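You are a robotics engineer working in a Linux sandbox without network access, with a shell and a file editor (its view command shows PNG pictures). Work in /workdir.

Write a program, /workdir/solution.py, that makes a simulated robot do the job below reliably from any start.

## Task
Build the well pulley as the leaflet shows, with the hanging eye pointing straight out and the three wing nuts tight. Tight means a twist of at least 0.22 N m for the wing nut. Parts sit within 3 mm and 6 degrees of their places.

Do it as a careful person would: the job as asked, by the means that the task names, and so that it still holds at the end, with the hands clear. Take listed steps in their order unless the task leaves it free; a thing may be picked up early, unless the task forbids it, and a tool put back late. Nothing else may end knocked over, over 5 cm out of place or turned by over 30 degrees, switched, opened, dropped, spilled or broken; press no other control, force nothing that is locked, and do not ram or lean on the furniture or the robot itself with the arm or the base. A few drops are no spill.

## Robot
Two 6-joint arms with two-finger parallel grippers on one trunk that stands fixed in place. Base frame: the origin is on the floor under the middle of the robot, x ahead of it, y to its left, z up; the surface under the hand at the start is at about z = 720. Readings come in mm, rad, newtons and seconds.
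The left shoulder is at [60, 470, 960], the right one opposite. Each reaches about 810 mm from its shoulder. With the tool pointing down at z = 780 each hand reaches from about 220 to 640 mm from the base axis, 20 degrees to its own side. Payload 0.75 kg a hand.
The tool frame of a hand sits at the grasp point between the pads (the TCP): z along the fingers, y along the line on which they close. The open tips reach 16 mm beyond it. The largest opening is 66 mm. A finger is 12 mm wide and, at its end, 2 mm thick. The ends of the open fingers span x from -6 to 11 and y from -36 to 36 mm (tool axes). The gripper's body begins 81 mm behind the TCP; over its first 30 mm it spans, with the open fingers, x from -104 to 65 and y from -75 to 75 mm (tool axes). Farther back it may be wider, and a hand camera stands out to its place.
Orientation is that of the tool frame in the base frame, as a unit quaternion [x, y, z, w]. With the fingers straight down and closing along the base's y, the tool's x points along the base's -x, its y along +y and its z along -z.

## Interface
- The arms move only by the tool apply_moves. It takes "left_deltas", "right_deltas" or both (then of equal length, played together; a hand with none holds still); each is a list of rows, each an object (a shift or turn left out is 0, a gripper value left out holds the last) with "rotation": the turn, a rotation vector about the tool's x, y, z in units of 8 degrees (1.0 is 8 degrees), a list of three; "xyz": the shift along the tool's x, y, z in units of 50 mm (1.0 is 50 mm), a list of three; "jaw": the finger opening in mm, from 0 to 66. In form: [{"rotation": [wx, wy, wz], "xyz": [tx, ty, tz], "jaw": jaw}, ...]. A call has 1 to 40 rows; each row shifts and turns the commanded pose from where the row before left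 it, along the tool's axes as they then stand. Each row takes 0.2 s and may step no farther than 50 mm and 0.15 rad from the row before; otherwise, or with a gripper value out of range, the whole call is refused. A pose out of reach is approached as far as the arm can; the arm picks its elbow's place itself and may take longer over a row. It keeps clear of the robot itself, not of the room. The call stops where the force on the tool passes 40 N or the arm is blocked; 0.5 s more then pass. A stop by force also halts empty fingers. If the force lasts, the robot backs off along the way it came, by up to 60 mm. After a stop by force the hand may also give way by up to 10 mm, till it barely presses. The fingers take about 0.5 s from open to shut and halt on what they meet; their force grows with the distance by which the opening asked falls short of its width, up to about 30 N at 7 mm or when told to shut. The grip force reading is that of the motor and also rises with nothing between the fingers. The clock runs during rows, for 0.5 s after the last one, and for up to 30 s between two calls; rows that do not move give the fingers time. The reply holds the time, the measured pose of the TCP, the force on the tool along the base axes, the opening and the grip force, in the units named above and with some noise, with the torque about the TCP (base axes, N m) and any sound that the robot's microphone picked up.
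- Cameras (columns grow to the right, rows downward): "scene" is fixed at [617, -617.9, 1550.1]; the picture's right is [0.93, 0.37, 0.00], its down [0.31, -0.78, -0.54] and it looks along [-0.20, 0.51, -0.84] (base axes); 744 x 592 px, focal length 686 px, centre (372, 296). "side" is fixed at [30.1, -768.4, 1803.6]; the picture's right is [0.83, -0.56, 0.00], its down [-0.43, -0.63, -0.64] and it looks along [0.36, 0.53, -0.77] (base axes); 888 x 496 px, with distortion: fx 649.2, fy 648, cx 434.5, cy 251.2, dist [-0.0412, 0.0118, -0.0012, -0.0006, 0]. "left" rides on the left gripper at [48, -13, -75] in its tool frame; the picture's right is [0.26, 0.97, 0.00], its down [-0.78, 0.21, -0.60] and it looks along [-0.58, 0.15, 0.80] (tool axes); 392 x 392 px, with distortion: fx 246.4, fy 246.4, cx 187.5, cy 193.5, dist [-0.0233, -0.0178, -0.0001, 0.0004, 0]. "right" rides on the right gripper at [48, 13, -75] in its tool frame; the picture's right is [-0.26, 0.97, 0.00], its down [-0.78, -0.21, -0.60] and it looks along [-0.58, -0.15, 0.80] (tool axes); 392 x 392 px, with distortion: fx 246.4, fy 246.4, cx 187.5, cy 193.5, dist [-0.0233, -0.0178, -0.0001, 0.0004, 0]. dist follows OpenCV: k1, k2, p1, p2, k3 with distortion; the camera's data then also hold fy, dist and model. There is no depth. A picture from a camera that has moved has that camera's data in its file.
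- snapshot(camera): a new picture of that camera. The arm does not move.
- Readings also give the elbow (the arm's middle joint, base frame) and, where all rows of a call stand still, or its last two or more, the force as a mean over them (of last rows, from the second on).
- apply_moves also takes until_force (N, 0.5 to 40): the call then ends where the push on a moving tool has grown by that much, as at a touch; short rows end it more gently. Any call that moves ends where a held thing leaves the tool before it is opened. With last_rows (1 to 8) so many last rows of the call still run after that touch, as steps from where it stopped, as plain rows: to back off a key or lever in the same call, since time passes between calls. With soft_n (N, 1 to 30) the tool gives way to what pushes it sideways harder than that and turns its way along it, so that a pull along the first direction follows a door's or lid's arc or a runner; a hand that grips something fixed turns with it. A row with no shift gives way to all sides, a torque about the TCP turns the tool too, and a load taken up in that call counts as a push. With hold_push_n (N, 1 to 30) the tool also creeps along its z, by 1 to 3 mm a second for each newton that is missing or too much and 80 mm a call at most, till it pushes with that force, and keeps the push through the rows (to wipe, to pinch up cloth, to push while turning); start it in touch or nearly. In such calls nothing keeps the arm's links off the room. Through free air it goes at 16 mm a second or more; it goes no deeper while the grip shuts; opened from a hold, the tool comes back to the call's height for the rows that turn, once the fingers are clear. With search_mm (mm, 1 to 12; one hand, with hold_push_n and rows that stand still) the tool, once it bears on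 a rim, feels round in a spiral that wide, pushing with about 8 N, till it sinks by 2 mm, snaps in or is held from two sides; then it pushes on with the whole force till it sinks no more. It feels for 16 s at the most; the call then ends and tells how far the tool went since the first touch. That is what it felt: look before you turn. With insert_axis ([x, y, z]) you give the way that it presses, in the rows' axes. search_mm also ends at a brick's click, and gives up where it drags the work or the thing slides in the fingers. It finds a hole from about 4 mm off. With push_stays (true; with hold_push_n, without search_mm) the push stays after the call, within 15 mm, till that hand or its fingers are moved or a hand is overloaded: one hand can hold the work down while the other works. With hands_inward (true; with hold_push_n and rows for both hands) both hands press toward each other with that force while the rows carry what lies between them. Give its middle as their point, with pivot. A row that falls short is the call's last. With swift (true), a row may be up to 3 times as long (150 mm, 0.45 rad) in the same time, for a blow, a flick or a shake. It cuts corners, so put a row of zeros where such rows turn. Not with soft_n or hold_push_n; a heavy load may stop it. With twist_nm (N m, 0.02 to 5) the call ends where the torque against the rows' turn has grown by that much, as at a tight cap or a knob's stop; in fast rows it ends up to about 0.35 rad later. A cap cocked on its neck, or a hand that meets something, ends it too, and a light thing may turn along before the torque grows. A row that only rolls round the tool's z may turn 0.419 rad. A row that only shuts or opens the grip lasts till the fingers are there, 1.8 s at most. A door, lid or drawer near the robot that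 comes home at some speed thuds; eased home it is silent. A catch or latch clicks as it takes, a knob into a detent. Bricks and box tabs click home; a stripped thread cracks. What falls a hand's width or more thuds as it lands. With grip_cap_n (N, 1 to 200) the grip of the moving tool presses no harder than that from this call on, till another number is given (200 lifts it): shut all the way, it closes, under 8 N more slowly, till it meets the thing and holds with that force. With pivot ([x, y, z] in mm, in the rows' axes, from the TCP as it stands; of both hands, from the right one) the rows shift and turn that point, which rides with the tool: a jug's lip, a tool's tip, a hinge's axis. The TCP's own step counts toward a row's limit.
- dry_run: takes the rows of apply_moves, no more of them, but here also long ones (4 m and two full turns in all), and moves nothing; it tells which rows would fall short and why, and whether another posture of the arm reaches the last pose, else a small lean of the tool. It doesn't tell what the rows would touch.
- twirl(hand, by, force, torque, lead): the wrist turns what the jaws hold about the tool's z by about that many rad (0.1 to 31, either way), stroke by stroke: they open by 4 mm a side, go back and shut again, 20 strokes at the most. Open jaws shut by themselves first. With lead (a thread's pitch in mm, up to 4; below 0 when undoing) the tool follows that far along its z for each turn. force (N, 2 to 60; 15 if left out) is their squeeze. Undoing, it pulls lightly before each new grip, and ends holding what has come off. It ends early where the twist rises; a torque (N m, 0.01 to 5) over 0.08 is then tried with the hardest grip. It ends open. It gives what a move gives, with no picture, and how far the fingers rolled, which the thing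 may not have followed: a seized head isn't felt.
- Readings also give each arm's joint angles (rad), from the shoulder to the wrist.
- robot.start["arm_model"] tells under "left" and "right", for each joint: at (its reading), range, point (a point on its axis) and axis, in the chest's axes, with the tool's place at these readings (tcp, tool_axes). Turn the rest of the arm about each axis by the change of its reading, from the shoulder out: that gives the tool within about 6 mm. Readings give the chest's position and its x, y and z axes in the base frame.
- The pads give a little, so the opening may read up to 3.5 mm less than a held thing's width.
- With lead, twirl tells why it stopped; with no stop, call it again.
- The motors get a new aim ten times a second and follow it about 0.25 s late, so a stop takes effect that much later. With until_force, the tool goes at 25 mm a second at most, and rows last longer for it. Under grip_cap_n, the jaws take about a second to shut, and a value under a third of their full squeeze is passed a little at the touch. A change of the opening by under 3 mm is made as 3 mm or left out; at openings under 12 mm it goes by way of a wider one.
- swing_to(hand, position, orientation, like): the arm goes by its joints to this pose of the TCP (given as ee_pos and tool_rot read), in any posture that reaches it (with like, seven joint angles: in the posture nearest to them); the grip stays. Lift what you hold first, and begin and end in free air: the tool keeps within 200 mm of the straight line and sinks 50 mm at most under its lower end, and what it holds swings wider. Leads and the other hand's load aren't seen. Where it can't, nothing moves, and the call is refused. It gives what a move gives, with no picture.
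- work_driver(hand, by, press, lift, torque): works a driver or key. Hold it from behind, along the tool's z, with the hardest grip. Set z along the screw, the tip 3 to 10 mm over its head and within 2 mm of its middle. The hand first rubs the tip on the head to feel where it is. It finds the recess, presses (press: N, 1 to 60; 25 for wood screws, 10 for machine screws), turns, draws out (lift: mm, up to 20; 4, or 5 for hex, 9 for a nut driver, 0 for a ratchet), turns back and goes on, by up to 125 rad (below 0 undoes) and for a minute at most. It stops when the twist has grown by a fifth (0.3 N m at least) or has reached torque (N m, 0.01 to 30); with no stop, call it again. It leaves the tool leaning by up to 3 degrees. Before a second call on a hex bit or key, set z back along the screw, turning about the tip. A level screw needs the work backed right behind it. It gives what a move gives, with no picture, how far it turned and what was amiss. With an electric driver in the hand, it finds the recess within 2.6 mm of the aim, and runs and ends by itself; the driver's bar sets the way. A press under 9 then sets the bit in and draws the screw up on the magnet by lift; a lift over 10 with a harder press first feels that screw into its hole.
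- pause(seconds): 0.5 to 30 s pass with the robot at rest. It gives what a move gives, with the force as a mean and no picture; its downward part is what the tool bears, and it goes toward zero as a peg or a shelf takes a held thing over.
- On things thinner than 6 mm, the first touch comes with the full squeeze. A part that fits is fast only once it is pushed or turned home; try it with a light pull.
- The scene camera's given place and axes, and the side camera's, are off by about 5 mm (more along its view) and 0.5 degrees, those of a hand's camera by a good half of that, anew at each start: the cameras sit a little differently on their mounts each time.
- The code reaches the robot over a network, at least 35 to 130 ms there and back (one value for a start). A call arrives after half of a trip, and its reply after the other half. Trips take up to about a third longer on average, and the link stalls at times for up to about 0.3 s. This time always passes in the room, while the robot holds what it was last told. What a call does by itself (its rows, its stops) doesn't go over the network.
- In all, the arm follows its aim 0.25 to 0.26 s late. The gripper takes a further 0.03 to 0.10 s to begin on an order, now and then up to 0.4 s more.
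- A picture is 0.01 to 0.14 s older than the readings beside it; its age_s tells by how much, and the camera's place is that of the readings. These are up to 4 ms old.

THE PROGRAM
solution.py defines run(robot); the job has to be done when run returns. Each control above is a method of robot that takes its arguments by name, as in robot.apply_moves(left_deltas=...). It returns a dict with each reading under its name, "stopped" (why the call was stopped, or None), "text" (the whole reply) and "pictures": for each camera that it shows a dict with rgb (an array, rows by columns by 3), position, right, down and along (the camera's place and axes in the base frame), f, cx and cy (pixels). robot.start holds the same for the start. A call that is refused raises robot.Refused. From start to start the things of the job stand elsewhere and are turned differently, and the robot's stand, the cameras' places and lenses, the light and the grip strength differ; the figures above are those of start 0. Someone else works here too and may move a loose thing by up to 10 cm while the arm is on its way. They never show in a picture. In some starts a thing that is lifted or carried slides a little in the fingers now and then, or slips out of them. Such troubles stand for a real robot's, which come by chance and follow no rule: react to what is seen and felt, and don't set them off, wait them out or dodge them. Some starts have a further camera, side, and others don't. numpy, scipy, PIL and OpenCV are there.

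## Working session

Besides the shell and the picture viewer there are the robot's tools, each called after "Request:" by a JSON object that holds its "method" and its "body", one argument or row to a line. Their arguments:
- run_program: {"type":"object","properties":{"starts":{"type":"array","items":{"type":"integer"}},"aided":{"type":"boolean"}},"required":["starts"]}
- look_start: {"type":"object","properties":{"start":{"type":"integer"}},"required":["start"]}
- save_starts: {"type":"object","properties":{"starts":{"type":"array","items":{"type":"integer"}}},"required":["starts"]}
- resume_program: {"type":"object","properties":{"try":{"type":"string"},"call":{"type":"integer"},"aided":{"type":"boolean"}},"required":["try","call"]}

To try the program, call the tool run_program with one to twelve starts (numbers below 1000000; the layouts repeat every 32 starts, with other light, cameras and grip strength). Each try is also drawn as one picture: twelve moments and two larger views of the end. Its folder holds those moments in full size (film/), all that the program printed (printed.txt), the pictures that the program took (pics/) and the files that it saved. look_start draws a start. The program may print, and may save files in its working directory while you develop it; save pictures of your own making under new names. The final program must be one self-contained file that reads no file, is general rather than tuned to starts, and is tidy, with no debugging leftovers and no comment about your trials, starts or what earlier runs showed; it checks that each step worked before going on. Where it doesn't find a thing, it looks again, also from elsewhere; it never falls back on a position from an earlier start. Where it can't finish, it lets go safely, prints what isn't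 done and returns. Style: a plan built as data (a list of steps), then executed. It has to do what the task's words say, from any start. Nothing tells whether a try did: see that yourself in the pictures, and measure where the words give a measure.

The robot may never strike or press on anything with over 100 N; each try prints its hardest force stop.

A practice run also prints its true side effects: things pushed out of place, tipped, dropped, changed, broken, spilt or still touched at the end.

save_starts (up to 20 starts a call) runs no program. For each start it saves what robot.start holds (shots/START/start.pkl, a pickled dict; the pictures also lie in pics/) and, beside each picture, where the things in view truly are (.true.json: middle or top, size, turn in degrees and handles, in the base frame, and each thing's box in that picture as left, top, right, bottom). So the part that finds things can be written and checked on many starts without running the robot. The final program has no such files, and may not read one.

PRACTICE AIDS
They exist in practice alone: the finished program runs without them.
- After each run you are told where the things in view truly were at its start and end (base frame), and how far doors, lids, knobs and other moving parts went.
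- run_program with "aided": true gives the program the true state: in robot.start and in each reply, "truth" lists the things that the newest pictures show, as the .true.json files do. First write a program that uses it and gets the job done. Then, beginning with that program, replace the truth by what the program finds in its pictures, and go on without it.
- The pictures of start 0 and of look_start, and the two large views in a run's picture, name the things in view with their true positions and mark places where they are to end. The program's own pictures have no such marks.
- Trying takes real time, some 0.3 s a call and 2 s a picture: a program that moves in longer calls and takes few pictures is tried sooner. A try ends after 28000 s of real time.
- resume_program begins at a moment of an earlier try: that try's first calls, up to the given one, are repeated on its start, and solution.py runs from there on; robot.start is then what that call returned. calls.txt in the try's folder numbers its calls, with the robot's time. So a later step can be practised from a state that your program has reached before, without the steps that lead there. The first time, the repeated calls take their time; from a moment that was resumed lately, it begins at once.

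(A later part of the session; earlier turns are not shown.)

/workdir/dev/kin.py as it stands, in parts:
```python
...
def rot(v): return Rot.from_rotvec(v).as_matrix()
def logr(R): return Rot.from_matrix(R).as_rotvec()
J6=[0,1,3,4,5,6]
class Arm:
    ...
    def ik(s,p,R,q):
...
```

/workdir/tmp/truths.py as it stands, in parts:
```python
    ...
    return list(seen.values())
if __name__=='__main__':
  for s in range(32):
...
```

```bash
cd /workdir/dev; ls -ld --time-style=full-iso ../runs/*/log.pkl ../runs/*/solution.py; cat > an1.py <<'E'
import pickle,numpy as np,sys,glob
from kin import *
np.set_printoptions(precision=2,suppress=True,linewidth=200)
out=[]
for f in sorted(glob.glob('../runs/*/log.pkl'))[-2:]:
  L=pickle.load(open(f,'rb'));o=[]
  st=L[0][1]
  h='right';A=Arm(st,h);qp=np.array(st[h+'_joint angles'])[J6]
  for k,r,c in L[1:]:
    q=np.array(r[h+'_joint angles'])[J6]
    qc=A.ik(*c[h],q)
    qm=A.ik(np.array(r[h+'_ee_pos']),Rot.from_quat(r[h+'_tool_rot']).as_matrix(),q)
    o.append(f"{k} {r['time']:5.1f} {np.degrees(qm-qc)} dz {r[h+'_ee_pos'][2]-c[h][0][2]:.1f}")
  out.append(o)
for a,b in zip(*out): print(a,'|',b[10:])
E
python3 an1.py
```

```text
-rw-r--r-- 1 agent agent     2556 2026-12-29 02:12:37.695270928 +0000 ../runs/003_start3/solution.py
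-rw-r--r-- 1 agent agent 17466890 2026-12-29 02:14:06.005715526 +0000 ../runs/004_start3/log.pkl
-rw-r--r-- 1 agent agent     2560 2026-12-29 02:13:15.750958887 +0000 ../runs/004_start3/solution.py
-rw-r--r-- 1 agent agent  3715521 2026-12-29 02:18:14.713726016 +0000 ../runs/005_start3/log.pkl
-rw-r--r-- 1 agent agent     2748 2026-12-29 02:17:22.017636311 +0000 ../runs/005_start3/solution.py
-rw-r--r-- 1 agent agent  3715726 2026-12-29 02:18:12.321725915 +0000 ../runs/005_start36/log.pkl
-rw-r--r-- 1 agent agent     2748 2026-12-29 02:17:22.253108569 +0000 ../runs/005_start36/solution.py
move   2.0 [-0.3  -0.67  0.47 -0.17  0.66  0.23] dz 3.1 |  [-0.25 -0.79  0.56 -0.46  0.69  0.29] dz 3.6
hold   2.8 [-0.17 -0.46  0.27 -0.23  0.55  0.27] dz 2.4 |  [-0.18 -0.63  0.38 -0.51  0.61  0.39] dz 3.2
hold   3.6 [-0.17 -0.42  0.18 -0.23  0.6   0.27] dz 2.5 |  [-0.17 -0.6   0.31 -0.51  0.65  0.4 ] dz 3.3
hold   4.4 [-0.19 -0.47  0.25 -0.17  0.43  0.09] dz 2.6 |  [-0.18 -0.56  0.25 -0.51  0.67  0.39] dz 3.3
hold   5.1 [-0.18 -0.47  0.22 -0.17  0.46  0.1 ] dz 2.7 |  [-0.2  -0.62  0.31 -0.46  0.51  0.35] dz 3.4
hold   5.9 [-0.18 -0.43  0.13 -0.17  0.5   0.1 ] dz 2.8 |  [-0.18 -0.59  0.28 -0.46  0.51  0.36] dz 3.3
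hold   6.7 [-0.17 -0.41  0.07 -0.17  0.54  0.11] dz 2.9 |  [-0.18 -0.56  0.24 -0.46  0.52  0.37] dz 3.3
hold  10.3 [-0.11 -0.37 -0.04 -0.23  0.51  0.2 ] dz 3.1 |  [-0.14 -0.52  0.1  -0.51  0.52  0.43] dz 3.6
hold  13.9 [-0.09 -0.28 -0.18 -0.23  0.57  0.21] dz 3.1 |  [-0.11 -0.49  0.07 -0.57  0.43  0.49] dz 3.6
hold  17.5 [-0.1  -0.28 -0.16 -0.17  0.39  0.18] dz 3.0 |  [-0.1  -0.44 -0.01 -0.57  0.44  0.35] dz 3.5
step  18.3 [-0.13  0.02 -0.52 -0.53  0.29  0.06] dz 2.2 |  [-0.18 -0.11 -0.33 -0.87  0.14  0.28] dz 2.4
step  19.1 [-0.27  0.37 -0.62 -0.37  0.05  0.09] dz -0.0 |  [-0.18  0.18 -0.48 -0.88 -0.04  0.04] dz 0.9
step  19.9 [-0.26  0.63 -0.69 -0.38  0.08 -0.03] dz -1.7 |  [-0.11  0.4  -0.5  -0.94 -0.13  0.36] dz -0.8
step  20.8 [-0.15  0.97 -0.25 -0.54 -0.03 -0.13] dz -6.4 |  [-0.06  0.75 -0.6  -0.88  0.18  0.25] dz -3.1
step  21.6 [-0.16  1.24 -0.1  -0.52 -0.25  0.08] dz -9.2 |  [-0.05  1.06 -0.66 -0.93  0.04  0.15] dz -5.2
step  22.4 [-0.24  1.57 -0.47 -0.29  0.4  -0.34] dz -9.9 |  [-0.13  1.35 -0.59 -0.74 -0.08  0.34] dz -7.8
step  23.2 [-0.1   1.58 -0.45 -0.56  0.06 -0.21] dz -10.1 |  [-0.01  1.61 -0.35 -0.99 -0.11  0.54] dz -10.8
step  23.9 [-0.17  1.74 -0.63 -0.42  0.22  0.01] dz -10.4 |  [-0.01  1.67 -0.22 -0.92 -0.27  0.23] dz -11.9
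step  24.7 [-0.04  1.7  -0.64 -0.74  0.11  0.15] dz -10.1 |  [-0.11  1.98 -0.52 -1.   -0.02  0.4 ] dz -12.8
step  25.5 [-0.14  1.59 -0.48 -0.55  0.04  0.18] dz -9.9 |  [-0.16  2.04 -0.68 -0.86  0.22  0.29] dz -12.4
step  26.3 [-0.06  1.59 -0.44 -0.7  -0.11  0.08] dz -10.1 |  [ 0.04  1.62 -0.32 -1.19 -0.14  0.27] dz -10.9
step  27.1 [-0.1   1.68 -0.55 -0.72 -0.    0.16] dz -10.2 |  [-0.04  1.93 -0.73 -1.03  0.09  0.46] dz -11.3
step  27.9 [-0.01  1.63 -0.65 -0.8   0.13  0.27] dz -9.3 |  [-0.08  2.02 -0.77 -0.95  0.07  0.27] dz -11.7
step  28.8 [-0.13  1.83 -0.87 -0.58  0.35  0.43] dz -9.7 |  [-0.18  1.93 -0.7  -0.94  0.02  0.04] dz -11.3
step  29.6 [ 0.12  1.5  -0.49 -0.36  0.51  0.48] dz -8.9 |  [ 0.15  1.6  -0.39 -0.75  0.4   0.41] dz -10.1
step  30.4 [ 0.21  1.16 -0.13 -0.28  0.26  0.76] dz -8.0 |  [ 0.28  1.27 -0.17 -0.63  0.76  0.73] dz -8.6
step  31.2 [ 0.1   0.81  0.27 -0.1   0.18  0.32] dz -7.2 |  [ 0.29  0.91  0.18 -0.8   0.4   0.71] dz -7.6
step  32.0 [ 0.01  0.52  0.36 -0.02  0.38  0.47] dz -5.5 |  [ 0.31  0.59  0.4  -0.6   0.46  0.77] dz -6.2
step  32.8 [ 0.24  0.17  0.51 -0.33  0.16  0.59] dz -3.6 |  [ 0.17  0.36  0.27 -0.39  0.62  0.23] dz -3.9
step  33.5 [ 0.11 -0.07  0.26 -0.15  0.61  0.41] dz -0.6 |  [ 0.09  0.03  0.45 -0.21  0.21  0.3 ] dz -2.3
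step  34.3 [ 0.16 -0.3   0.37 -0.24  0.18  0.4 ] dz 0.6 |  [ 0.03 -0.26  0.26 -0.34  0.55  0.54] dz 0.8
step  35.1 [ 0.11 -0.24  0.25 -0.02  0.44  0.28] dz 0.7 |  [ 0.2  -0.32  0.13 -0.47  0.61  0.42] dz 1.9
step  35.9 [ 0.24 -0.22  0.17 -0.3   0.56  0.54] dz 0.9 |  [ 0.23 -0.5   0.21 -0.42  0.35  0.7 ] dz 2.9
step  36.7 [ 0.12 -0.15  0.28 -0.01  0.44  0.53] dz -0.1 |  [ 0.21 -0.6   0.42 -0.48  0.2   0.36] dz 2.7
step  37.5 [ 0.25 -0.13  0.3  -0.3   0.46  0.44] dz -0.3 |  [ 0.21 -0.48  0.38 -0.47  0.42  0.59] dz 2.0
step  38.2 [-0.01 -0.12  0.11  0.1   0.63  0.25] dz 0.5 |  [ 0.22 -0.34  0.13 -0.69  0.68  0.82] dz 2.1
step  39.1 [ 0.16 -0.13  0.15 -0.18  0.65  0.45] dz 0.3 |  [ 0.14 -0.4   0.16 -0.41  0.25  0.39] dz 2.4
step  39.9 [ 0.25 -0.12  0.17 -0.34  0.62  0.74] dz 0.2 |  [ 0.1  -0.44  0.32 -0.23  0.48  0.3 ] dz 2.0
step  40.7 [-0.03 -0.03  0.07 -0.33  0.21  0.41] dz -0.1 |  [-0.   -0.3   0.1  -0.33  0.45  0.19] dz 1.9
step  41.5 [-0.09  0.1  -0.08 -0.43  0.14  0.22] dz -0.4 |  [-0.09 -0.23  0.03 -0.48  0.25  0.13] dz 1.7
step  42.3 [-0.05  0.2  -0.19 -0.58 -0.05  0.17] dz -0.7 |  [-0.18 -0.11 -0.08 -0.58  0.14  0.15] dz 1.2
step  43.3 [-0.17  0.27 -0.19 -0.17  0.19  0.08] dz -1.2 |  [-0.16  0.03 -0.27 -0.74  0.25  0.19] dz 1.0
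step  44.1 [-0.07  0.43 -0.41 -0.38  0.19  0.08] dz -1.5 |  [-0.07  0.1  -0.32 -0.84  0.13  0.28] dz 0.7
step  44.9 [ 0.01  0.55 -0.49 -0.59  0.11  0.21] dz -2.0 |  [-0.14  0.2  -0.39 -0.94  0.    0.21] dz 0.3
step  45.7 [-0.06  0.63 -0.57 -0.23  0.06  0.08] dz -2.3 |  [-0.04  0.3  -0.23 -0.86 -0.05  0.24] dz -1.3
step  46.5 [-0.13  0.7  -0.6  -0.33 -0.08  0.01] dz -2.7 |  [-0.2   0.48 -0.45 -0.73  0.04 -0.03] dz -1.7
step  47.2 [-0.11  0.87 -0.43 -0.48 -0.12  0.05] dz -4.8 |  [-0.19  0.5  -0.33 -0.55 -0.2   0.  ] dz -2.4
step  48.0 [-0.09  0.89 -0.36 -0.52 -0.21  0.04] dz -5.3 |  [-0.15  0.61 -0.36 -0.64 -0.13  0.03] dz -3.2
step  49.0 [-0.17  1.05 -0.54 -0.33  0.22 -0.06] dz -5.7 |  [-0.18  0.75 -0.54 -0.68 -0.09 -0.02] dz -3.4
step  49.9 [-0.15  1.1  -0.54 -0.42  0.07 -0.04] dz -6.1 |  [-0.12  0.82 -0.45 -0.72 -0.24 -0.12] dz -4.3
step  50.7 [-0.08  1.15 -0.31 -0.51 -0.05  0.02] dz -7.5 |  [-0.11  0.86 -0.4  -0.58 -0.29  0.03] dz -4.9
step  51.5 [-0.1   1.24 -0.38 -0.32  0.08 -0.01] dz -7.9 |  [-0.18  0.95 -0.47 -0.62 -0.3   0.04] dz -5.3
step  52.2 [-0.15  1.29 -0.37 -0.41 -0.08 -0.07] dz -8.3 |  [-0.13  1.03 -0.34 -0.71 -0.36  0.09] dz -6.5
step  53.0 [-0.11  1.49 -0.48 -0.51 -0.01 -0.27] dz -9.3 |  [-0.12  1.14 -0.18 -0.8  -0.47  0.09] dz -8.0
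step  53.8 [-0.19  1.53 -0.52 -0.25  0.24 -0.26] dz -9.3 |  [-0.08  1.2  -0.25 -0.94 -0.16  0.03] dz -8.1
step  54.6 [-0.22  1.56 -0.52 -0.4  -0.   -0.16] dz -9.7 |  [-0.17  1.32 -0.41 -0.98 -0.12 -0.08] dz -8.4
step  55.4 [-0.15  1.67 -0.59 -0.44 -0.05 -0.12] dz -10.2 |  [ 0.04  1.4  -0.47 -0.89 -0.2   0.16] dz -8.7
step  56.2 [-0.14  1.68 -0.54 -0.64 -0.16 -0.06] dz -10.5 |  [-0.11  1.47 -0.47 -0.76 -0.22 -0.09] dz -9.2
step  57.0 [-0.25  1.85 -0.68 -0.38  0.32 -0.21] dz -11.1 |  [-0.14  1.56 -0.47 -0.81  0.36  0.45] dz -9.8
step  57.8 [-0.14  1.92 -0.75 -0.46  0.22 -0.  ] dz -11.3 |  [-0.04  1.66 -0.62 -0.91  0.31  0.3 ] dz -9.9
step  58.6 [-0.1   1.82 -0.54 -0.49  0.11  0.15] dz -11.4 |  [-0.03  1.75 -0.66 -1.    0.15  0.3 ] dz -10.4
step  59.3 [-0.04  1.78 -0.54 -0.53 -0.11  0.17] dz -11.2 |  [ 0.03  1.8  -0.62 -0.84  0.37  0.39] dz -10.9
step  60.1 [-0.1   1.79 -0.68 -0.45 -0.04  0.16] dz -10.6 |  [-0.05  1.84 -0.67 -0.94  0.27  0.32] dz -11.0
step  61.1 [-0.21  1.71 -0.42 -0.43 -0.12 -0.01] dz -11.1 |  [-0.04  1.92 -0.82 -1.04  0.24  0.18] dz -10.9
step  61.9 [-0.21  1.7  -0.39 -0.46 -0.14 -0.04] dz -11.2 |  [ 0.03  1.9  -0.68 -1.07  0.11  0.11] dz -11.5
step  62.7 [-0.22  1.52 -0.35 -0.45 -0.16 -0.2 ] dz -10.0 |  [-0.07  1.64 -0.23 -0.75  0.01  0.18] dz -11.4
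step  63.6 [-0.14  1.53 -0.37 -0.6  -0.09 -0.24] dz -9.9 |  [-0.13  1.67 -0.24 -0.85 -0.11  0.13] dz -11.6
step  64.4 [-0.16  1.56 -0.24 -0.44 -0.23  0.09] dz -10.8 |  [-0.07  1.77 -0.42 -0.99  0.02  0.07] dz -11.6
hold  67.0 [-0.15  1.46 -0.14 -0.44 -0.23  0.11] dz -10.5 |  [-0.03  1.67 -0.34 -0.99  0.04  0.11] dz -11.2
hold  69.5 [-0.14  1.39 -0.05 -0.43 -0.25  0.12] dz -10.4 |  [-0.05  1.67 -0.32 -0.88 -0.03  0.04] dz -11.3
hold  72.1 [-0.12  1.31  0.   -0.43 -0.22  0.13] dz -10.0 |  [-0.04  1.61 -0.31 -0.88  0.01  0.05] dz -10.9
```

```bash
cd /workdir; cat dev/kin.py > solution.py; cat >> solution.py <<'E'
import pickle,time
LOG=[]
def run(robot):
    st=robot.start
    cmd={h:(np.array(st[h+'_ee_pos'],float),Rot.from_quat(st[h+'_tool_rot']).as_matrix()) for h in ('left','right')}
    A={h:Arm(st,h) for h in cmd}
    LOG.append(('start',st,dict(cmd)))
    def move(h,p,R,jaw=None,step=45,n=None,tag='move',**kw):
        p0,R0=cmd[h]; p=np.array(p,float)
        rv=logr(R0.T@R)
        n=n or int(max(1,np.ceil(np.linalg.norm(p-p0)/step),np.ceil(np.linalg.norm(rv)/0.145)))
        rows=[];Rc=R0
        for i in range(n):
            row={'xyz':(Rc.T@(p-p0)/n/50).tolist(),'rotation':(rv/n/np.radians(8)).tolist()}
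            if jaw is not None: row['jaw']=jaw
            rows.append(row); Rc=Rc@rot(rv/n)
        rows+=[{}]*2
        r=robot.apply_moves(**{h+'_deltas':rows},**kw)
        cmd[h]=(p,R)
        LOG.append((tag,r,dict(cmd)))
        return r
    def snap(c):
        r=robot.snapshot(camera=c); LOG.append(('snap',r,dict(cmd)))
    D=np.diag([-1.,1,-1])
    def ori(yaw,tilt=0,side=0): return Rot.from_euler('ZYX',[yaw,-tilt,side],degrees=True).as_matrix()@D
    T={t['name']:np.array(t['centre']) for t in st['truth']}
    rng=np.random.default_rng(1)
    for h,sg,bn in(('right',1,'small parts board'),('left',-1,'wheel board')):
        if h=='right': move('left',[330,330,950],ori(0))
        else: move('right',[330,-330,950],ori(0))
        k=0
        for it in range(3000):
            c=T[bn] if k<20 else T['rubber work mat']
            look=c+np.r_[rng.uniform(-50,50,2),0]
            R=ori(sg*rng.uniform(-50,110),rng.uniform(-35,25),rng.uniform(-20,20))
            d=R@np.array([-.42,0,.9])
            if d[2]>-.55: continue
            z=rng.uniform(815 if k<20 else 835,890)
            p=look+d*(z-look[2])/d[2]
            if p[0]>T['rubber work mat'][0]-10 or p[0]<280: continue
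            w=p-R[:,2]*200-np.array([60,-470*sg,960])
            if np.linalg.norm(w)>598: continue
            if np.linalg.norm(logr(cmd[h][1].T@R))>1.9: continue
            move(h,p,R,jaw=66);snap(h);k+=1
            if k==36:break
    for j in (50,40,28,16,5,0):
        move('left',*cmd['left'],jaw=j);snap('left')
        move('right',*cmd['right'],jaw=j);snap('right')
    pickle.dump(LOG,open('log.pkl','wb'))
E
```

```text
(no output)
```

Request:
{"method": "run_program", "body": {
  "starts": [3,4,21],
  "aided": true
}}

```text
start 3: the program ran to its end; ended at 195 s after 170 calls; force stops 0; side effects: none; picture: runs/006_start3/film.png
truly, at the start (base frame, mm): studded strap middle [422.0, -42.0, 753.0], turned -90.0 degrees; nylon washer middle [410.0, -290.0, 739.0], turned -90.0 degrees; nylon washer middle [410.0, -348.0, 739.0], turned -90.0 degrees; brass bush middle [311.0, -229.0, 742.0], turned -142.0 degrees; pulley wheel middle [428.0, 240.0, 742.0], turned 96.0 degrees; spacer sleeve middle [356.0, -245.0, 747.0], turned -4.0 degrees; hanging eye middle [480.0, -319.0, 745.0], turned -90.0 degrees; drilled strap middle [397.0, 351.0, 739.0], turned 3.0 degrees; wing nut middle [537.0, -236.0, 726.0], turned 99.0 degrees; wing nut middle [343.0, -290.0, 739.0], turned -90.0 degrees; wing nut middle [343.0, -348.0, 739.0], turned -90.0 degrees; rubber work mat middle [422.0, -42.0, 722.0], turned -90.0 degrees; small parts board middle [415.0, -290.0, 732.0], turned -90.0 degrees; leaflet middle [650.0, -10.0, 853.0], turned -90.0 degrees; wheel board middle [401.0, 281.0, 729.0], turned -87.0 degrees; blue t-shirt middle [464.0, -656.0, 765.0], its own corners (two of the hem, then the upper outer ends) [[563.0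, -700.0, 722.0], [530.0, -681.0, 721.0], [560.0, -616.0, 750.0], [561.0, -631.0, 724.0]], the middle of its top edge [405.0, -634.0, 798.0], 12% lying open
truly, at the end (base frame, mm): studded strap middle [422.0, -42.0, 753.0], turned -90.0 degrees; nylon washer middle [410.0, -290.0, 739.0], turned -90.0 degrees; nylon washer middle [410.0, -348.0, 739.0], turned -90.0 degrees; brass bush middle [311.0, -229.0, 742.0], turned -142.0 degrees; pulley wheel middle [428.0, 240.0, 742.0], turned 96.0 degrees; spacer sleeve middle [356.0, -245.0, 747.0], turned -4.0 degrees; hanging eye middle [480.0, -319.0, 745.0], turned -90.0 degrees; drilled strap middle [397.0, 351.0, 739.0], turned 3.0 degrees; wing nut middle [537.0, -236.0, 726.0], turned 99.0 degrees; wing nut middle [343.0, -290.0, 739.0], turned -90.0 degrees; wing nut middle [343.0, -348.0, 739.0], turned -90.0 degrees; rubber work mat middle [422.0, -42.0, 722.0], turned -90.0 degrees; small parts board middle [415.0, -290.0, 732.0], turned -90.0 degrees; leaflet middle [650.0, -10.0, 853.0], turned -90.0 degrees; wheel board middle [401.0, 281.0, 729.0], turned -87.0 degrees; blue t-shirt middle [464.0, -656.0, 765.0], its own corners (two of the hem, then the upper outer ends) [[563.0, -700.0, 722.0], [530.0, -681.0, 721.0], [560.0, -616.0, 750.0], [561.0, -631.0, 724.0]], the middle of its top edge [405.0, -634.0, 798.0], 12% lying open

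start 4: the program ran to its end; ended at 192 s after 170 calls; force stops 0; side effects: none; picture: runs/006_start4/film.png
truly, at the start (base frame, mm): studded strap middle [554.0, -31.0, 753.0], turned -90.0 degrees; nylon washer middle [510.0, -290.0, 739.0], turned -90.0 degrees; nylon washer middle [510.0, -348.0, 739.0], turned -90.0 degrees; brass bush middle [399.0, -178.0, 728.0], turned 25.0 degrees; pulley wheel middle [531.0, 213.0, 742.0], turned -90.0 degrees; spacer sleeve middle [595.0, -250.0, 747.0], turned -110.0 degrees; hanging eye middle [580.0, -319.0, 745.0], turned -90.0 degrees; drilled strap middle [531.0, 328.0, 739.0], turned 0.0 degrees; wing nut middle [454.0, -219.0, 735.0], turned -163.0 degrees; wing nut middle [443.0, -290.0, 739.0], turned -90.0 degrees; wing nut middle [443.0, -348.0, 739.0], turned -90.0 degrees; small parts board middle [515.0, -290.0, 732.0], turned -90.0 degrees; rubber work mat middle [554.0, -31.0, 722.0], turned -90.0 degrees; blue t-shirt middle [564.0, -656.0, 765.0], its own corners (two of the hem, then the upper outer ends) [[663.0, -700.0, 722.0], [630.0, -681.0, 721.0], [660.0, -616.0, 750.0], [661.0, -631.0, 724.0]], the middle of its top edge [505.0, -634.0, 798.0], 12% lying open; wheel board middle [531.0, 258.0, 729.0], turned -90.0 degrees; leaflet middle [750.0, -10.0, 853.0], turned -90.0 degrees
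truly, at the end (base frame, mm): studded strap middle [554.0, -31.0, 753.0], turned -90.0 degrees; nylon washer middle [510.0, -290.0, 739.0], turned -90.0 degrees; nylon washer middle [510.0, -348.0, 739.0], turned -90.0 degrees; brass bush middle [399.0, -178.0, 728.0], turned 25.0 degrees; pulley wheel middle [531.0, 213.0, 742.0], turned -90.0 degrees; spacer sleeve middle [595.0, -250.0, 747.0], turned -110.0 degrees; hanging eye middle [580.0, -319.0, 745.0], turned -90.0 degrees; drilled strap middle [531.0, 328.0, 739.0], turned 0.0 degrees; wing nut middle [454.0, -219.0, 735.0], turned -163.0 degrees; wing nut middle [443.0, -290.0, 739.0], turned -90.0 degrees; wing nut middle [443.0, -348.0, 739.0], turned -90.0 degrees; rubber work mat middle [554.0, -31.0, 722.0], turned -90.0 degrees; small parts board middle [515.0, -290.0, 732.0], turned -90.0 degrees; wheel board middle [531.0, 258.0, 729.0], turned -90.0 degrees; leaflet middle [750.0, -10.0, 853.0], turned -90.0 degrees; blue t-shirt middle [564.0, -656.0, 765.0], its own corners (two of the hem, then the upper outer ends) [[663.0, -700.0, 722.0], [630.0, -681.0, 721.0], [660.0, -616.0, 750.0], [661.0, -631.0, 724.0]], the middle of its top edge [505.0, -634.0, 798.0], 12% lying open

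start 21: the program ran to its end; ended at 197 s after 170 calls; force stops 0; side effects: none; picture: runs/006_start21/film.png
truly, at the start (base frame, mm): studded strap middle [465.0, -25.0, 753.0], turned -90.0 degrees; nylon washer middle [410.0, -290.0, 739.0], turned -90.0 degrees; nylon washer middle [410.0, -348.0, 739.0], turned -90.0 degrees; brass bush middle [504.0, -192.0, 733.0], turned 145.0 degrees; pulley wheel middle [426.0, 184.0, 742.0], turned 115.0 degrees; spacer sleeve middle [418.0, -208.0, 747.0], turned 124.0 degrees; hanging eye middle [480.0, -319.0, 745.0], turned -90.0 degrees; drilled strap middle [430.0, 329.0, 739.0], turned 0.0 degrees; wing nut middle [343.0, -232.0, 739.0], turned -90.0 degrees; wing nut middle [370.0, -356.0, 735.0], turned 85.0 degrees; wing nut middle [462.0, -401.0, 726.0], turned 44.0 degrees; rubber work mat middle [465.0, -25.0, 722.0], turned -90.0 degrees; wheel board middle [430.0, 259.0, 729.0], turned -90.0 degrees; small parts board middle [415.0, -290.0, 732.0], turned -90.0 degrees; leaflet middle [650.0, -10.0, 853.0], turned -90.0 degrees; blue t-shirt middle [463.0, -656.0, 765.0], its own corners (two of the hem, then the upper outer ends) [[563.0, -700.0, 722.0], [530.0, -681.0, 721.0], [560.0, -616.0, 750.0], [560.0, -631.0, 724.0]], the middle of its top edge [405.0, -634.0, 798.0], 12% lying open
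truly, at the end (base frame, mm): studded strap middle [465.0, -25.0, 753.0], turned -90.0 degrees; nylon washer middle [410.0, -290.0, 739.0], turned -90.0 degrees; nylon washer middle [410.0, -348.0, 739.0], turned -90.0 degrees; brass bush middle [504.0, -192.0, 733.0], turned 145.0 degrees; pulley wheel middle [426.0, 184.0, 742.0], turned 115.0 degrees; spacer sleeve middle [418.0, -208.0, 747.0], turned 124.0 degrees; hanging eye middle [480.0, -319.0, 745.0], turned -90.0 degrees; drilled strap middle [430.0, 329.0, 739.0], turned 0.0 degrees; wing nut middle [343.0, -232.0, 739.0], turned -90.0 degrees; wing nut middle [370.0, -356.0, 735.0], turned 85.0 degrees; wing nut middle [462.0, -401.0, 726.0], turned 44.0 degrees; rubber work mat middle [465.0, -25.0, 722.0], turned -90.0 degrees; small parts board middle [415.0, -290.0, 732.0], turned -90.0 degrees; leaflet middle [650.0, -10.0, 853.0], turned -90.0 degrees; wheel board middle [430.0, 259.0, 729.0], turned -90.0 degrees; blue t-shirt middle [463.0, -656.0, 765.0], its own corners (two of the hem, then the upper outer ends) [[563.0, -700.0, 722.0], [530.0, -681.0, 721.0], [560.0, -616.0, 750.0], [560.0, -631.0, 724.0]], the middle of its top edge [405.0, -634.0, 798.0], 12% lying open
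```

```bash
ls /workdir/runs
```

```text
003_start3
004_start3
005_start3
005_start36
006_start21
006_start3
006_start4
```

```bash
cd /workdir/dev; cat > vis0.py <<'E'
import numpy as np, cv2, pickle
from scipy.spatial import ConvexHull
from kin import *
def unit(v): return v/np.linalg.norm(v,axis=-1,keepdims=True)
def rz(a): return rot(np.array([0,0,a]))
class View:
    def __init__(s,pic):
        s.rgb=pic['rgb']; s.f=pic['f']; s.fy=pic.get('fy',s.f); s.cx=pic['cx']-.5; s.cy=pic['cy']-.5
        s.dist=np.array(pic.get('dist',np.zeros(5)),float)
        R=np.array([pic['right'],pic['down'],pic['along']]).T
        u,_,v=np.linalg.svd(R); s.R0=s.R=u@v; s.c0=s.c=np.array(pic['position'],float)
        g=cv2.GaussianBlur(s.rgb.astype(np.float32),(0,0),0.8)+12
        L=np.log(g)
        s.feat=np.dstack([np.sqrt(g.mean(2))/8,(L[...,0]-L[...,2])*1.2,(L[...,0]-L[...,1])*1.2]).astype(np.float32)
        s.ok=np.ones(s.rgb.shape[:2],np.uint8)
    def pix(s,X):
        z=np.maximum(X[...,2],1e-3); x=X[...,0]/z; y=X[...,1]/z; r=np.minimum(x*x+y*y,1.6); k=s.dist
        d=1+r*(k[0]+r*(k[1]+r*k[4]))
        return np.stack([s.f*(x*d+2*k[2]*x*y+k[3]*(r+2*x*x))+s.cx,s.fy*(y*d+k[2]*(r+2*y*y)+2*k[3]*x*y)+s.cy],-1)
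    def proj(s,P): return s.pix((np.asarray(P,float)-s.c)@s.R)
    def ray(s,uv):
        K=np.array([[s.f,0,s.cx],[0,s.fy,s.cy],[0,0,1]])
        n=cv2.undistortPoints(np.asarray(uv,float).reshape(-1,1,2),K,s.dist).reshape(-1,2)
        return np.c_[n,np.ones(len(n))]@s.R.T
    def on(s,uv,z):
        d=s.ray(uv); return s.c+d*((z-s.c[2])/d[:,2])[:,None]
def box(x,y,z0,z1,at=(0,0)): return np.array([[at[0]+i*x/2,at[1]+j*y/2,z] for i in(-1,1) for j in(-1,1) for z in(z0,z1)],float)
def lathe(prof,at=(0,0),n=28):
    a=np.arange(n)*2*np.pi/n
    return np.vstack([np.c_[at[0]+r*np.cos(a),at[1]+r*np.sin(a),np.full(n,z)] for r,z in prof])
class Shape:
    def __init__(s,solids,holes=(),step=2.):
        s.planes=[];P=[];T=[];NA=[];NB=[]
        for V in solids:
            H=ConvexHull(V); s.planes.append(np.unique(H.equations.round(5),axis=0))
            for i,tri in enumerate(H.simplices):
                for k,j in enumerate(H.neighbors[i]):
                    na,nb=H.equations[i,:3],H.equations[j,:3]
                    if j<i or na@nb>.99999: continue
                    a,b=V[np.delete(tri,k)]; n=int(np.linalg.norm(b-a)/step+.7) or 1
                    for t in (np.arange(n)+.5)/n: P.append(a+t*(b-a));T.append(unit(b-a));NA.append(na);NB.append(nb)
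        for (x,y,z),r,up in holes:
            n=max(12,int(2*np.pi*r/min(step,1.5)))
            for a in np.arange(n)*2*np.pi/n:
                P.append([x+r*np.cos(a),y+r*np.sin(a),z]);T.append([-np.sin(a),np.cos(a),0]);NA.append([0,0,up]);NB.append([-np.cos(a)*.01,-np.sin(a)*.01,0])
        s.P,s.T,s.NA,s.NB=map(lambda a:np.array(a,float),(P,T,NA,NB))
        s.hole=np.linalg.norm(s.NB,axis=1)<.5
        s.crease=(s.NA*s.NB).sum(1)<.75
    def hides(s,P,c):
        out=np.zeros(len(P),bool);d=c-P;L=np.linalg.norm(d,axis=1);d=d/L[:,None]
        for E in s.planes:
            a=P@E[:,:3].T+E[:,3]+.08; b=d@E[:,:3].T
            t=-a/np.where(np.abs(b)<1e-9,1e-9,b)
            lo=np.where(b<0,t,0).max(1); hi=np.where(b>=0,t,1e9).min(1)
            out|=np.maximum(lo,0)<np.minimum(hi,L)
        return out
    def outline(s,c,creases=True):
        v=c-s.P; a=(v*s.NA).sum(1)>0; b=(v*s.NB).sum(1)>0
        k=np.where(s.hole,a,(a!=b)|(a&b&s.crease&creases))
        i=np.flatnonzero(k); i=i[~s.hides(s.P[i],c)]
        return s.P[i],s.T[i]
def draw(v,objs,z=2,col=(0,255,0)):
    im=cv2.resize(v.rgb,None,fx=z,fy=z,interpolation=cv2.INTER_CUBIC)
    for sh,p,R in objs:
        P,_=sh.outline(R.T@(v.c-p)); X=(P@R.T+p-v.c)@v.R
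        for u in v.pix(X[X[:,2]>5]):
            x,y=np.round((u+.5)*z-.5).astype(int)
            if 0<=x<im.shape[1] and 0<=y<im.shape[0]: im[y,x]=col; im[y,min(x+1,im.shape[1]-1)]=col
    return im
def tile(ims,n,f='/workdir/tmp/a.png'):
    h=max(i.shape[0] for i in ims);w=max(i.shape[1] for i in ims)
    W=np.zeros((h*((len(ims)+n-1)//n),w*n,3),np.uint8)
    for i,im in enumerate(ims): W[i//n*h:i//n*h+im.shape[0],i%n*w:i%n*w+im.shape[1]]=im
    cv2.imwrite(f,W[...,::-1])
def load(f):
    L=pickle.load(open(f,'rb'));st=L[0][1];V=[];last=st;arms={h:Arm(st,h) for h in('left','right')}
    for k,r,c in L[1:]:
        if k!='snap': last=r;continue
        for h,p in r['pictures'].items():
            v=View(p);v.hand=h;v.truth=r.get('truth')
            if h in arms:
                v.jaw=last[h+'_grip_width'];v.read=last;v.cmd=c[h]
                v.tp=np.array(last[h+'_ee_pos']);v.tR=Rot.from_quat(last[h+'_tool_rot']).as_matrix()
            V.append(v)
    return st,arms,V
SH={'small parts board':Shape([box(180,210,-12,-3)],step=4),'rubber work mat':Shape([box(270,160,-2,3)],step=4),'wheel board':Shape([box(220,210,-9,0)],step=4),
 'nylon washer':Shape([lathe([(14,-2),(14,2)])],[((0,0,2),4.3,1)]),
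 'studded strap':Shape([box(180,44,-28,-24)]+[lathe([(4,-24),(4,27)],(x,0)) for x in(-72,0,72)]),
 'drilled strap':Shape([box(180,44,-2,2)],[((x,0,2),4.6,1) for x in(-72,0,72)]),
 'pulley wheel':Shape([lathe([(56,-13),(56,13)],n=48)],[((0,0,13),r,1) for r in (8.5,14,42)]),
}
def tobjs(T): return [(SH[t['name']],np.array(t['centre']),rz(np.radians(t['yaw']))) for t in T if t['name'] in SH]
E
python3 - <<'E'
from vis0 import *
st,A,V=load('../runs/006_start21/log.pkl')
O=tobjs(st['truth'])
tile([draw(V[i],O,z=1.4) for i in (0,1,2,22,23,24,37,38,58)],3)
E
```

```text
(no output)
```

View /workdir/tmp/a.png

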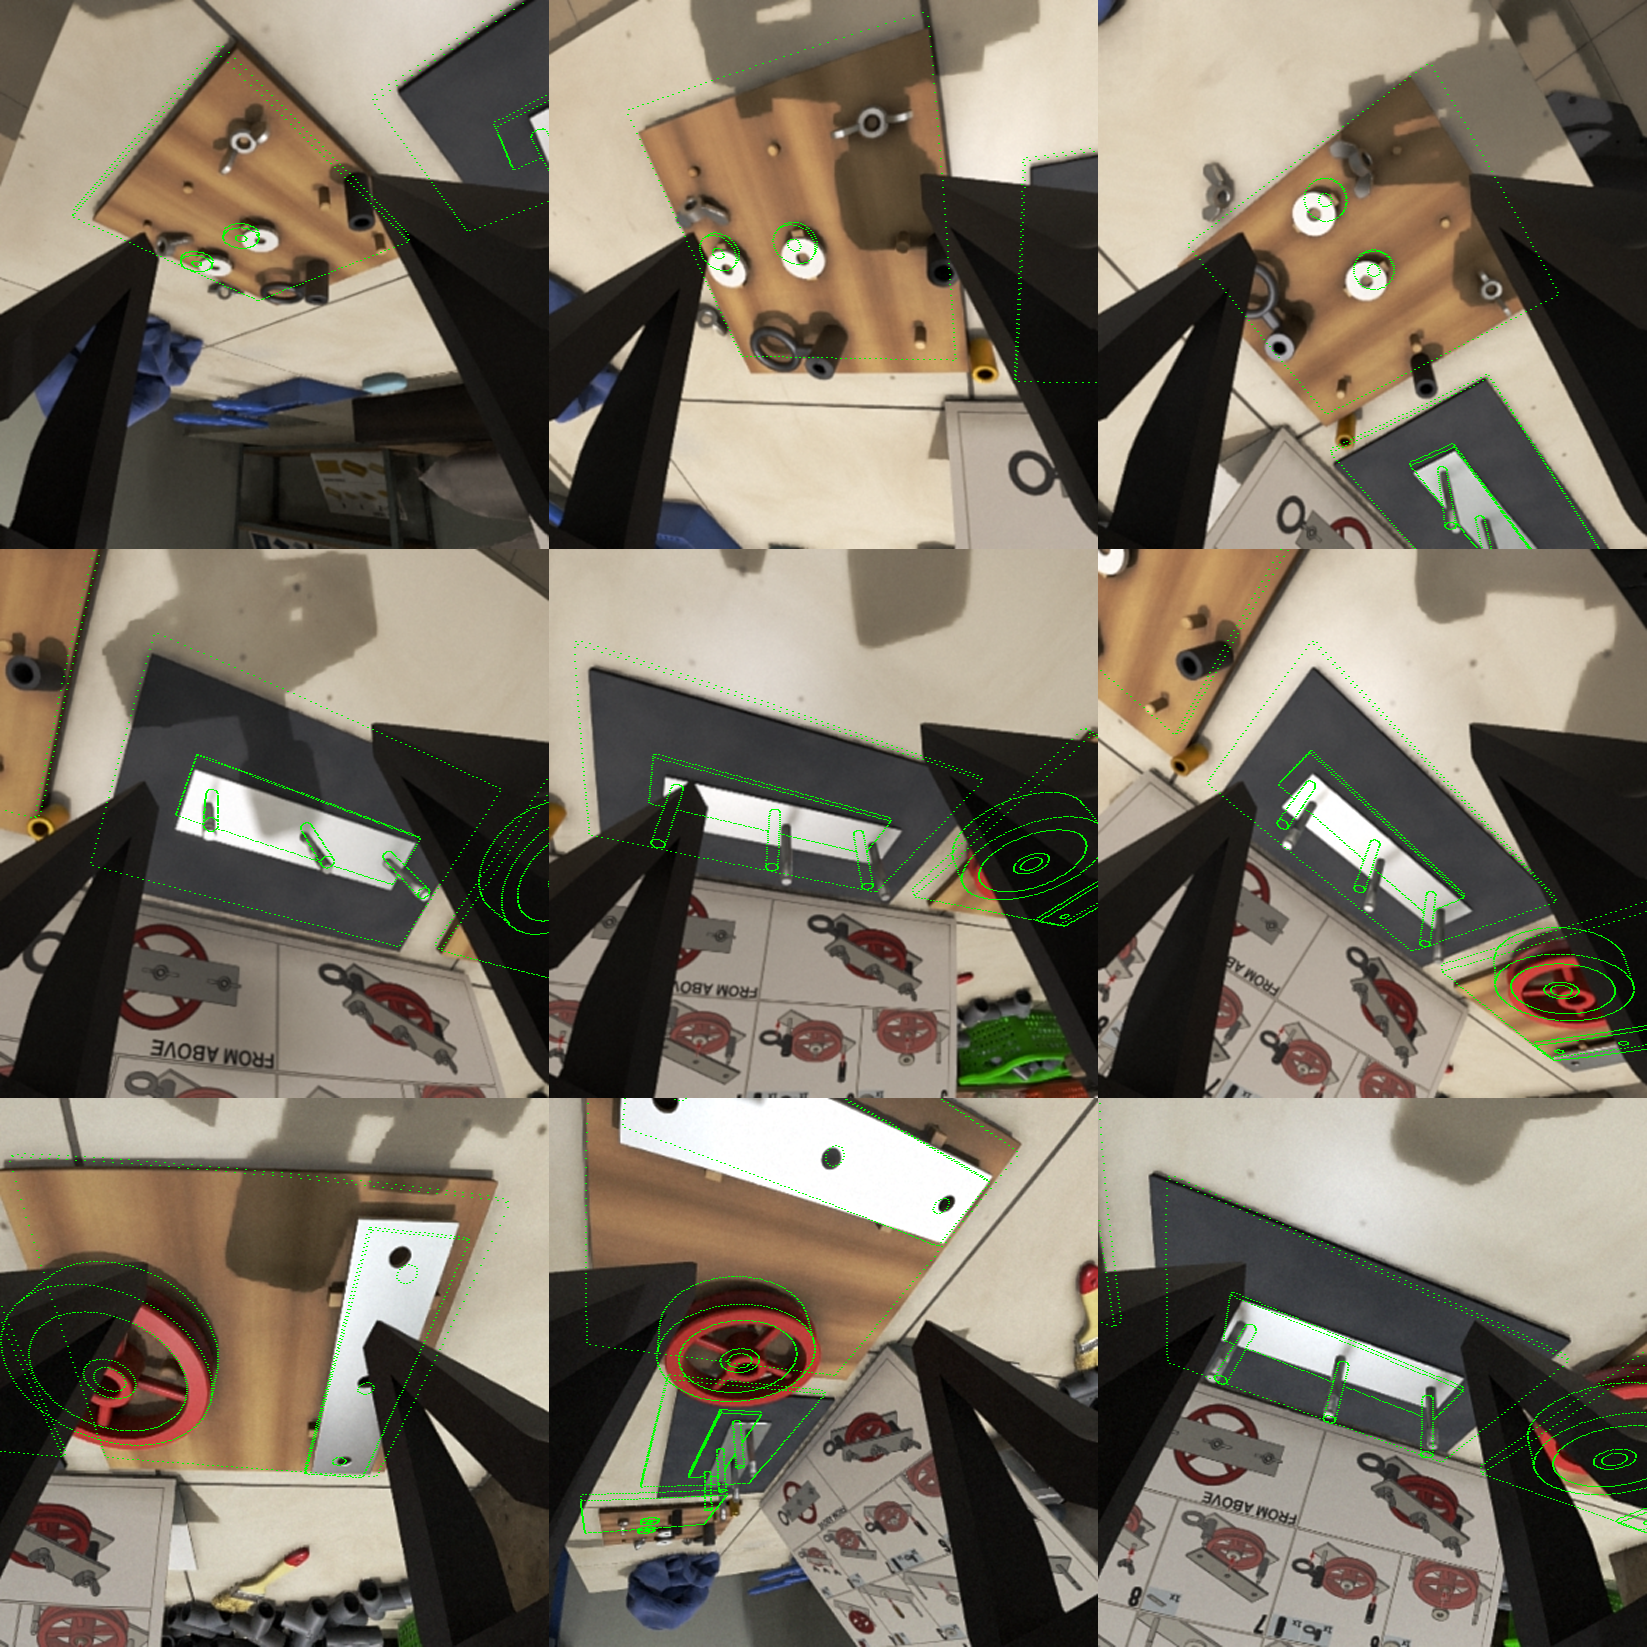

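```bash
cd /workdir/dev; cat > fit0.py <<'E'
from vis0 import *
def samp(img,uv,interp=cv2.INTER_LINEAR):
    sh=uv.shape[:-1]; m=uv.reshape(-1,2).astype(np.float32); n=len(m); w=1000; pad=(-n)%w
    m=np.vstack([m,np.zeros((pad,2),np.float32)]).reshape(-1,w,2)
    o=cv2.remap(img,m,None,interp,borderMode=cv2.BORDER_CONSTANT); o=o.reshape(n+pad,-1)[:n]
    return o.reshape(*sh,-1) if img.ndim==3 else o.reshape(sh)
def edges(v,u,n,L):
    t=np.arange(-L-1,L+1.01,.5); tn=np.c_[-n[:,1],n[:,0]]
    G=u[:,None]+t[None,:,None]*n[:,None]
    F=sum(samp(v.feat,G+k*tn[:,None]) for k in(-1,0,1))/3
    ok=samp(v.ok,G,cv2.INTER_NEAREST)[:,1:-1]>0
    g=np.linalg.norm(F[:,2:]-F[:,:-2],axis=2); t=t[1:-1]
    pk=(g[:,1:-1]>g[:,2:])&(g[:,1:-1]>=g[:,:-2])&ok[:,1:-1]
    sc=np.where(pk,np.sqrt(np.minimum(g[:,1:-1],.15))*np.exp(-.5*(t[1:-1]/(L*.8))**2),0)
    j=sc.argmax(1)+1;i=np.arange(len(u))
    a,b,c=g[i,j-1],g[i,j],g[i,j+1]
    d=t[j]+.25*(a-c)/np.minimum(a-2*b+c,-1e-9)
    w=np.where((sc.max(1)>0)&ok[:,len(t)//2],np.clip((b-.015)/.06,0,1),0)
    return d,w
def contour(v,objs,creases=True):
    PP=[];TT=[];K=[]
    for k,(sh,p,R) in enumerate(objs):
        P,T=sh.outline(R.T@(v.c-p),creases);PP.append(P@R.T+p);TT.append(T@R.T);K.append(np.full(len(P),k))
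    P,T,K=np.vstack(PP),np.vstack(TT),np.concatenate(K)
    X=(P-v.c)@v.R;u=v.pix(X);H,W=v.ok.shape
    k=(X[:,2]>20)&(u[:,0]>3)&(u[:,0]<W-4)&(u[:,1]>3)&(u[:,1]<H-4)&(np.linalg.norm(P-v.c,axis=1)<480)
    P,T,K,u=P[k],T[k],K[k],u[k]
    k=samp(v.ok,u,cv2.INTER_NEAREST)>0 if len(u) else np.zeros(0,bool)
    for j,(sh,p,R) in enumerate(objs): k&=(K==j)|~sh.hides((P-p)@R,R.T@(v.c-p))
    P,T,K,u=P[k],T[k],K[k],u[k]
    t=unit(v.proj(P+T*.1)-u)
    return P,u,np.c_[-t[:,1],t[:,0]],K
def jac(v,P,n):
    X=(P-v.c)@v.R
    g=np.c_[n[:,0],n[:,1],-(n*X[:,:2]).sum(1)/X[:,2]]*(v.f/X[:,2])[:,None]
    return g@v.R.T
def fitcam(v,objs):
    P,u,n,K=contour(v,objs)
    gx=cv2.Sobel(v.feat,-1,1,0)/8;gy=cv2.Sobel(v.feat,-1,0,1)/8
    best=(-1,)
    for roll in np.radians([-4.5,-3,-1.5,0,1.5,3,4.5]):
        R=v.R0@rz(roll);uu=v.pix((P-v.c)@R)[::2];nn=n[::2]
        S=np.stack(np.meshgrid(np.arange(-30,31,2),np.arange(-30,31,2)),-1).reshape(-1,2)
        G=uu[None]+S[:,None]
        g=np.linalg.norm(samp(gx,G)*nn[None,:,:1]+samp(gy,G)*nn[None,:,1:],axis=2)*samp(v.ok,G,cv2.INTER_NEAREST)
        sc=np.minimum(g,.08).mean(1)
        if sc.max()>best[0]: best=(sc.max(),R,S[sc.argmax()])
    s=best[2]; v.R=best[1]@rot(np.array([s[1],-s[0],0])/v.f/1.1)
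    for L in (9,9,7,5,4,3,2,2,2):
        P,u,n,K=contour(v,objs);d,w=edges(v,u,n,L)
        g=jac(v,P,n);J=np.c_[-g,-np.cross(P-v.c,g)]
        x0=np.r_[v.c-v.c0,logr(v.R@v.R0.T)];Pi=np.diag([1/12**2]*3+[1/.08**2]*3)*20
        x=np.zeros(6)
        for it in range(5):
            r=d-J@x;ww=w/(1+(r/(L*.25))**2)**2
            Hh=J.T@(J*ww[:,None]);x=np.linalg.solve(Hh+Pi,J.T@(ww*d)-Pi@x0)
        v.c=v.c+x[:3];v.R=rot(x[3:])@v.R
    v.H=Hh;v.inl=((np.abs(r)<1)&(w>.3)).mean()
def fingermask(V,h):
    a=np.array([v.rgb.mean(2) for v in V if v.hand==h and v.jaw>65])
    m=(np.percentile(a,85,axis=0)<55).astype(np.uint8)
    m=cv2.dilate(m,np.ones((9,9),np.uint8));m[:3]=m[-3:]=1;m[:,:3]=m[:,-3:]=1
    return 1-m
if __name__=='__main__':
  np.set_printoptions(precision=1,suppress=True,linewidth=200)
  for s in (21,3,4):
    st,A,V=load(f'../runs/006_start{s}/log.pkl')
    O=tobjs(st['truth']);M={h:fingermask(V,h) for h in A}
    V=V[:72];out=[]
    for v in V:
        v.ok=M[v.hand];fitcam(v,O)
        q=A[v.hand].ik(v.tp,v.tR,np.array(v.read[v.hand+'_joint angles'])[J6]);qc=A[v.hand].ik(*v.cmd,q)
        out.append(dict(h=v.hand,c=v.c,R=v.R,c0=v.c0,R0=v.R0,H=v.H,inl=v.inl,q=q,qc=qc,tp=v.tp))
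    pickle.dump((A,out),open(f'/workdir/tmp/cal{s}.pkl','wb'))
    print(s,np.array([v.inl*10 for v in V]).round().astype(int))
    if s==21:
        tile([draw(V[i],O,z=1.4) for i in (0,1,23,24,37,38)],3)
        for v in V[:12]: print(v.c-v.c0,np.degrees(logr(v.R@v.R0.T)),np.sqrt(np.diag(np.linalg.inv(v.H)))*[1,1,1,57,57,57]*3)
E
time python3 fit0.py
```

```text
21 [8 7 9 8 8 9 8 7 8 7 7 8 8 7 9 9 8 9 8 7 7 6 8 7 6 7 7 7 8 7 7 6 8 7 7 6 7 6 7 7 7 7 7 7 7 6 6 7 7 7 6 6 7 7 7 8 6 7 7 8 6 7 7 8 8 7 8 8 8 8 7 6]
[ 4.7 -6.1 -0.5] [-0.2  1.7 -2.9] [1.3 1.2 1.4 0.3 0.4 0.2]
[ 1.4 -1.9  2.1] [ 0.3  2.3 -2.3] [1.4 1.9 1.5 0.5 0.4 0.2]
[-2.4 -2.9  0.6] [ 0.5  2.2 -2.7] [2.1 1.4 1.3 0.3 0.5 0.1]
[-1.4 -4.9  2.4] [ 1.   2.2 -2.2] [2.5 1.9 0.8 0.4 0.5 0.2]
[-1.6  1.3 -2. ] [ 2.2  1.6 -1.9] [2.4 1.3 2.2 0.3 0.6 0.2]
[2.5 0.3 4.8] [ 0.8  2.7 -2.2] [2.6 2.2 1.  0.4 0.6 0.2]
[-3.2 -3.6 -0.7] [ 1.3  2.2 -2.4] [1.9 0.9 1.1 0.2 0.4 0.1]
[-0.3 -3.3 -0.6] [ 0.7  2.8 -2.7] [1.5 1.3 2.2 0.3 0.5 0.2]
[ 0.1 -0.6  1.2] [ 2.2  2.1 -1.7] [1.8 0.7 1.8 0.3 0.4 0.2]
[ 0.3  1.1 -1.1] [ 2.3  1.8 -2. ] [1.5 0.8 1.3 0.2 0.4 0.1]
[ 2.1  1.3 -0.9] [ 2.6  2.  -1.7] [1.3 0.9 1.6 0.2 0.4 0.2]
[-1.6 -5.9  0.5] [ 0.5  2.  -3. ] [1.6 1.1 0.7 0.3 0.4 0.1]
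3 [5 6 7 7 8 6 2 7 6 7 7 7 5 6 7 8 6 7 7 6 5 4 6 7 6 6 5 7 6 6 6 6 7 6 6 6 7 6 6 7 6 7 6 6 6 6 6 7 6 5 6 8 7 7 6 6 6 7 6 8 8 8 9 8 8 8 8 7 7 7 8 7]
4 [6 7 9 8 8 8 8 7 8 7 7 9 6 8 8 8 7 8 7 7 6 7 6 7 7 8 7 8 7 7 6 7 7 7 7 7 7 7 8 6 7 7 7 7 8 7 7 6 7 7 7 7 7 8 8 6 7 8 9 8 8 8 9 8 8 8 8 7 8 9 8 8]
real	0m57.464s
user	1m1.335s
sys	0m2.889s
```

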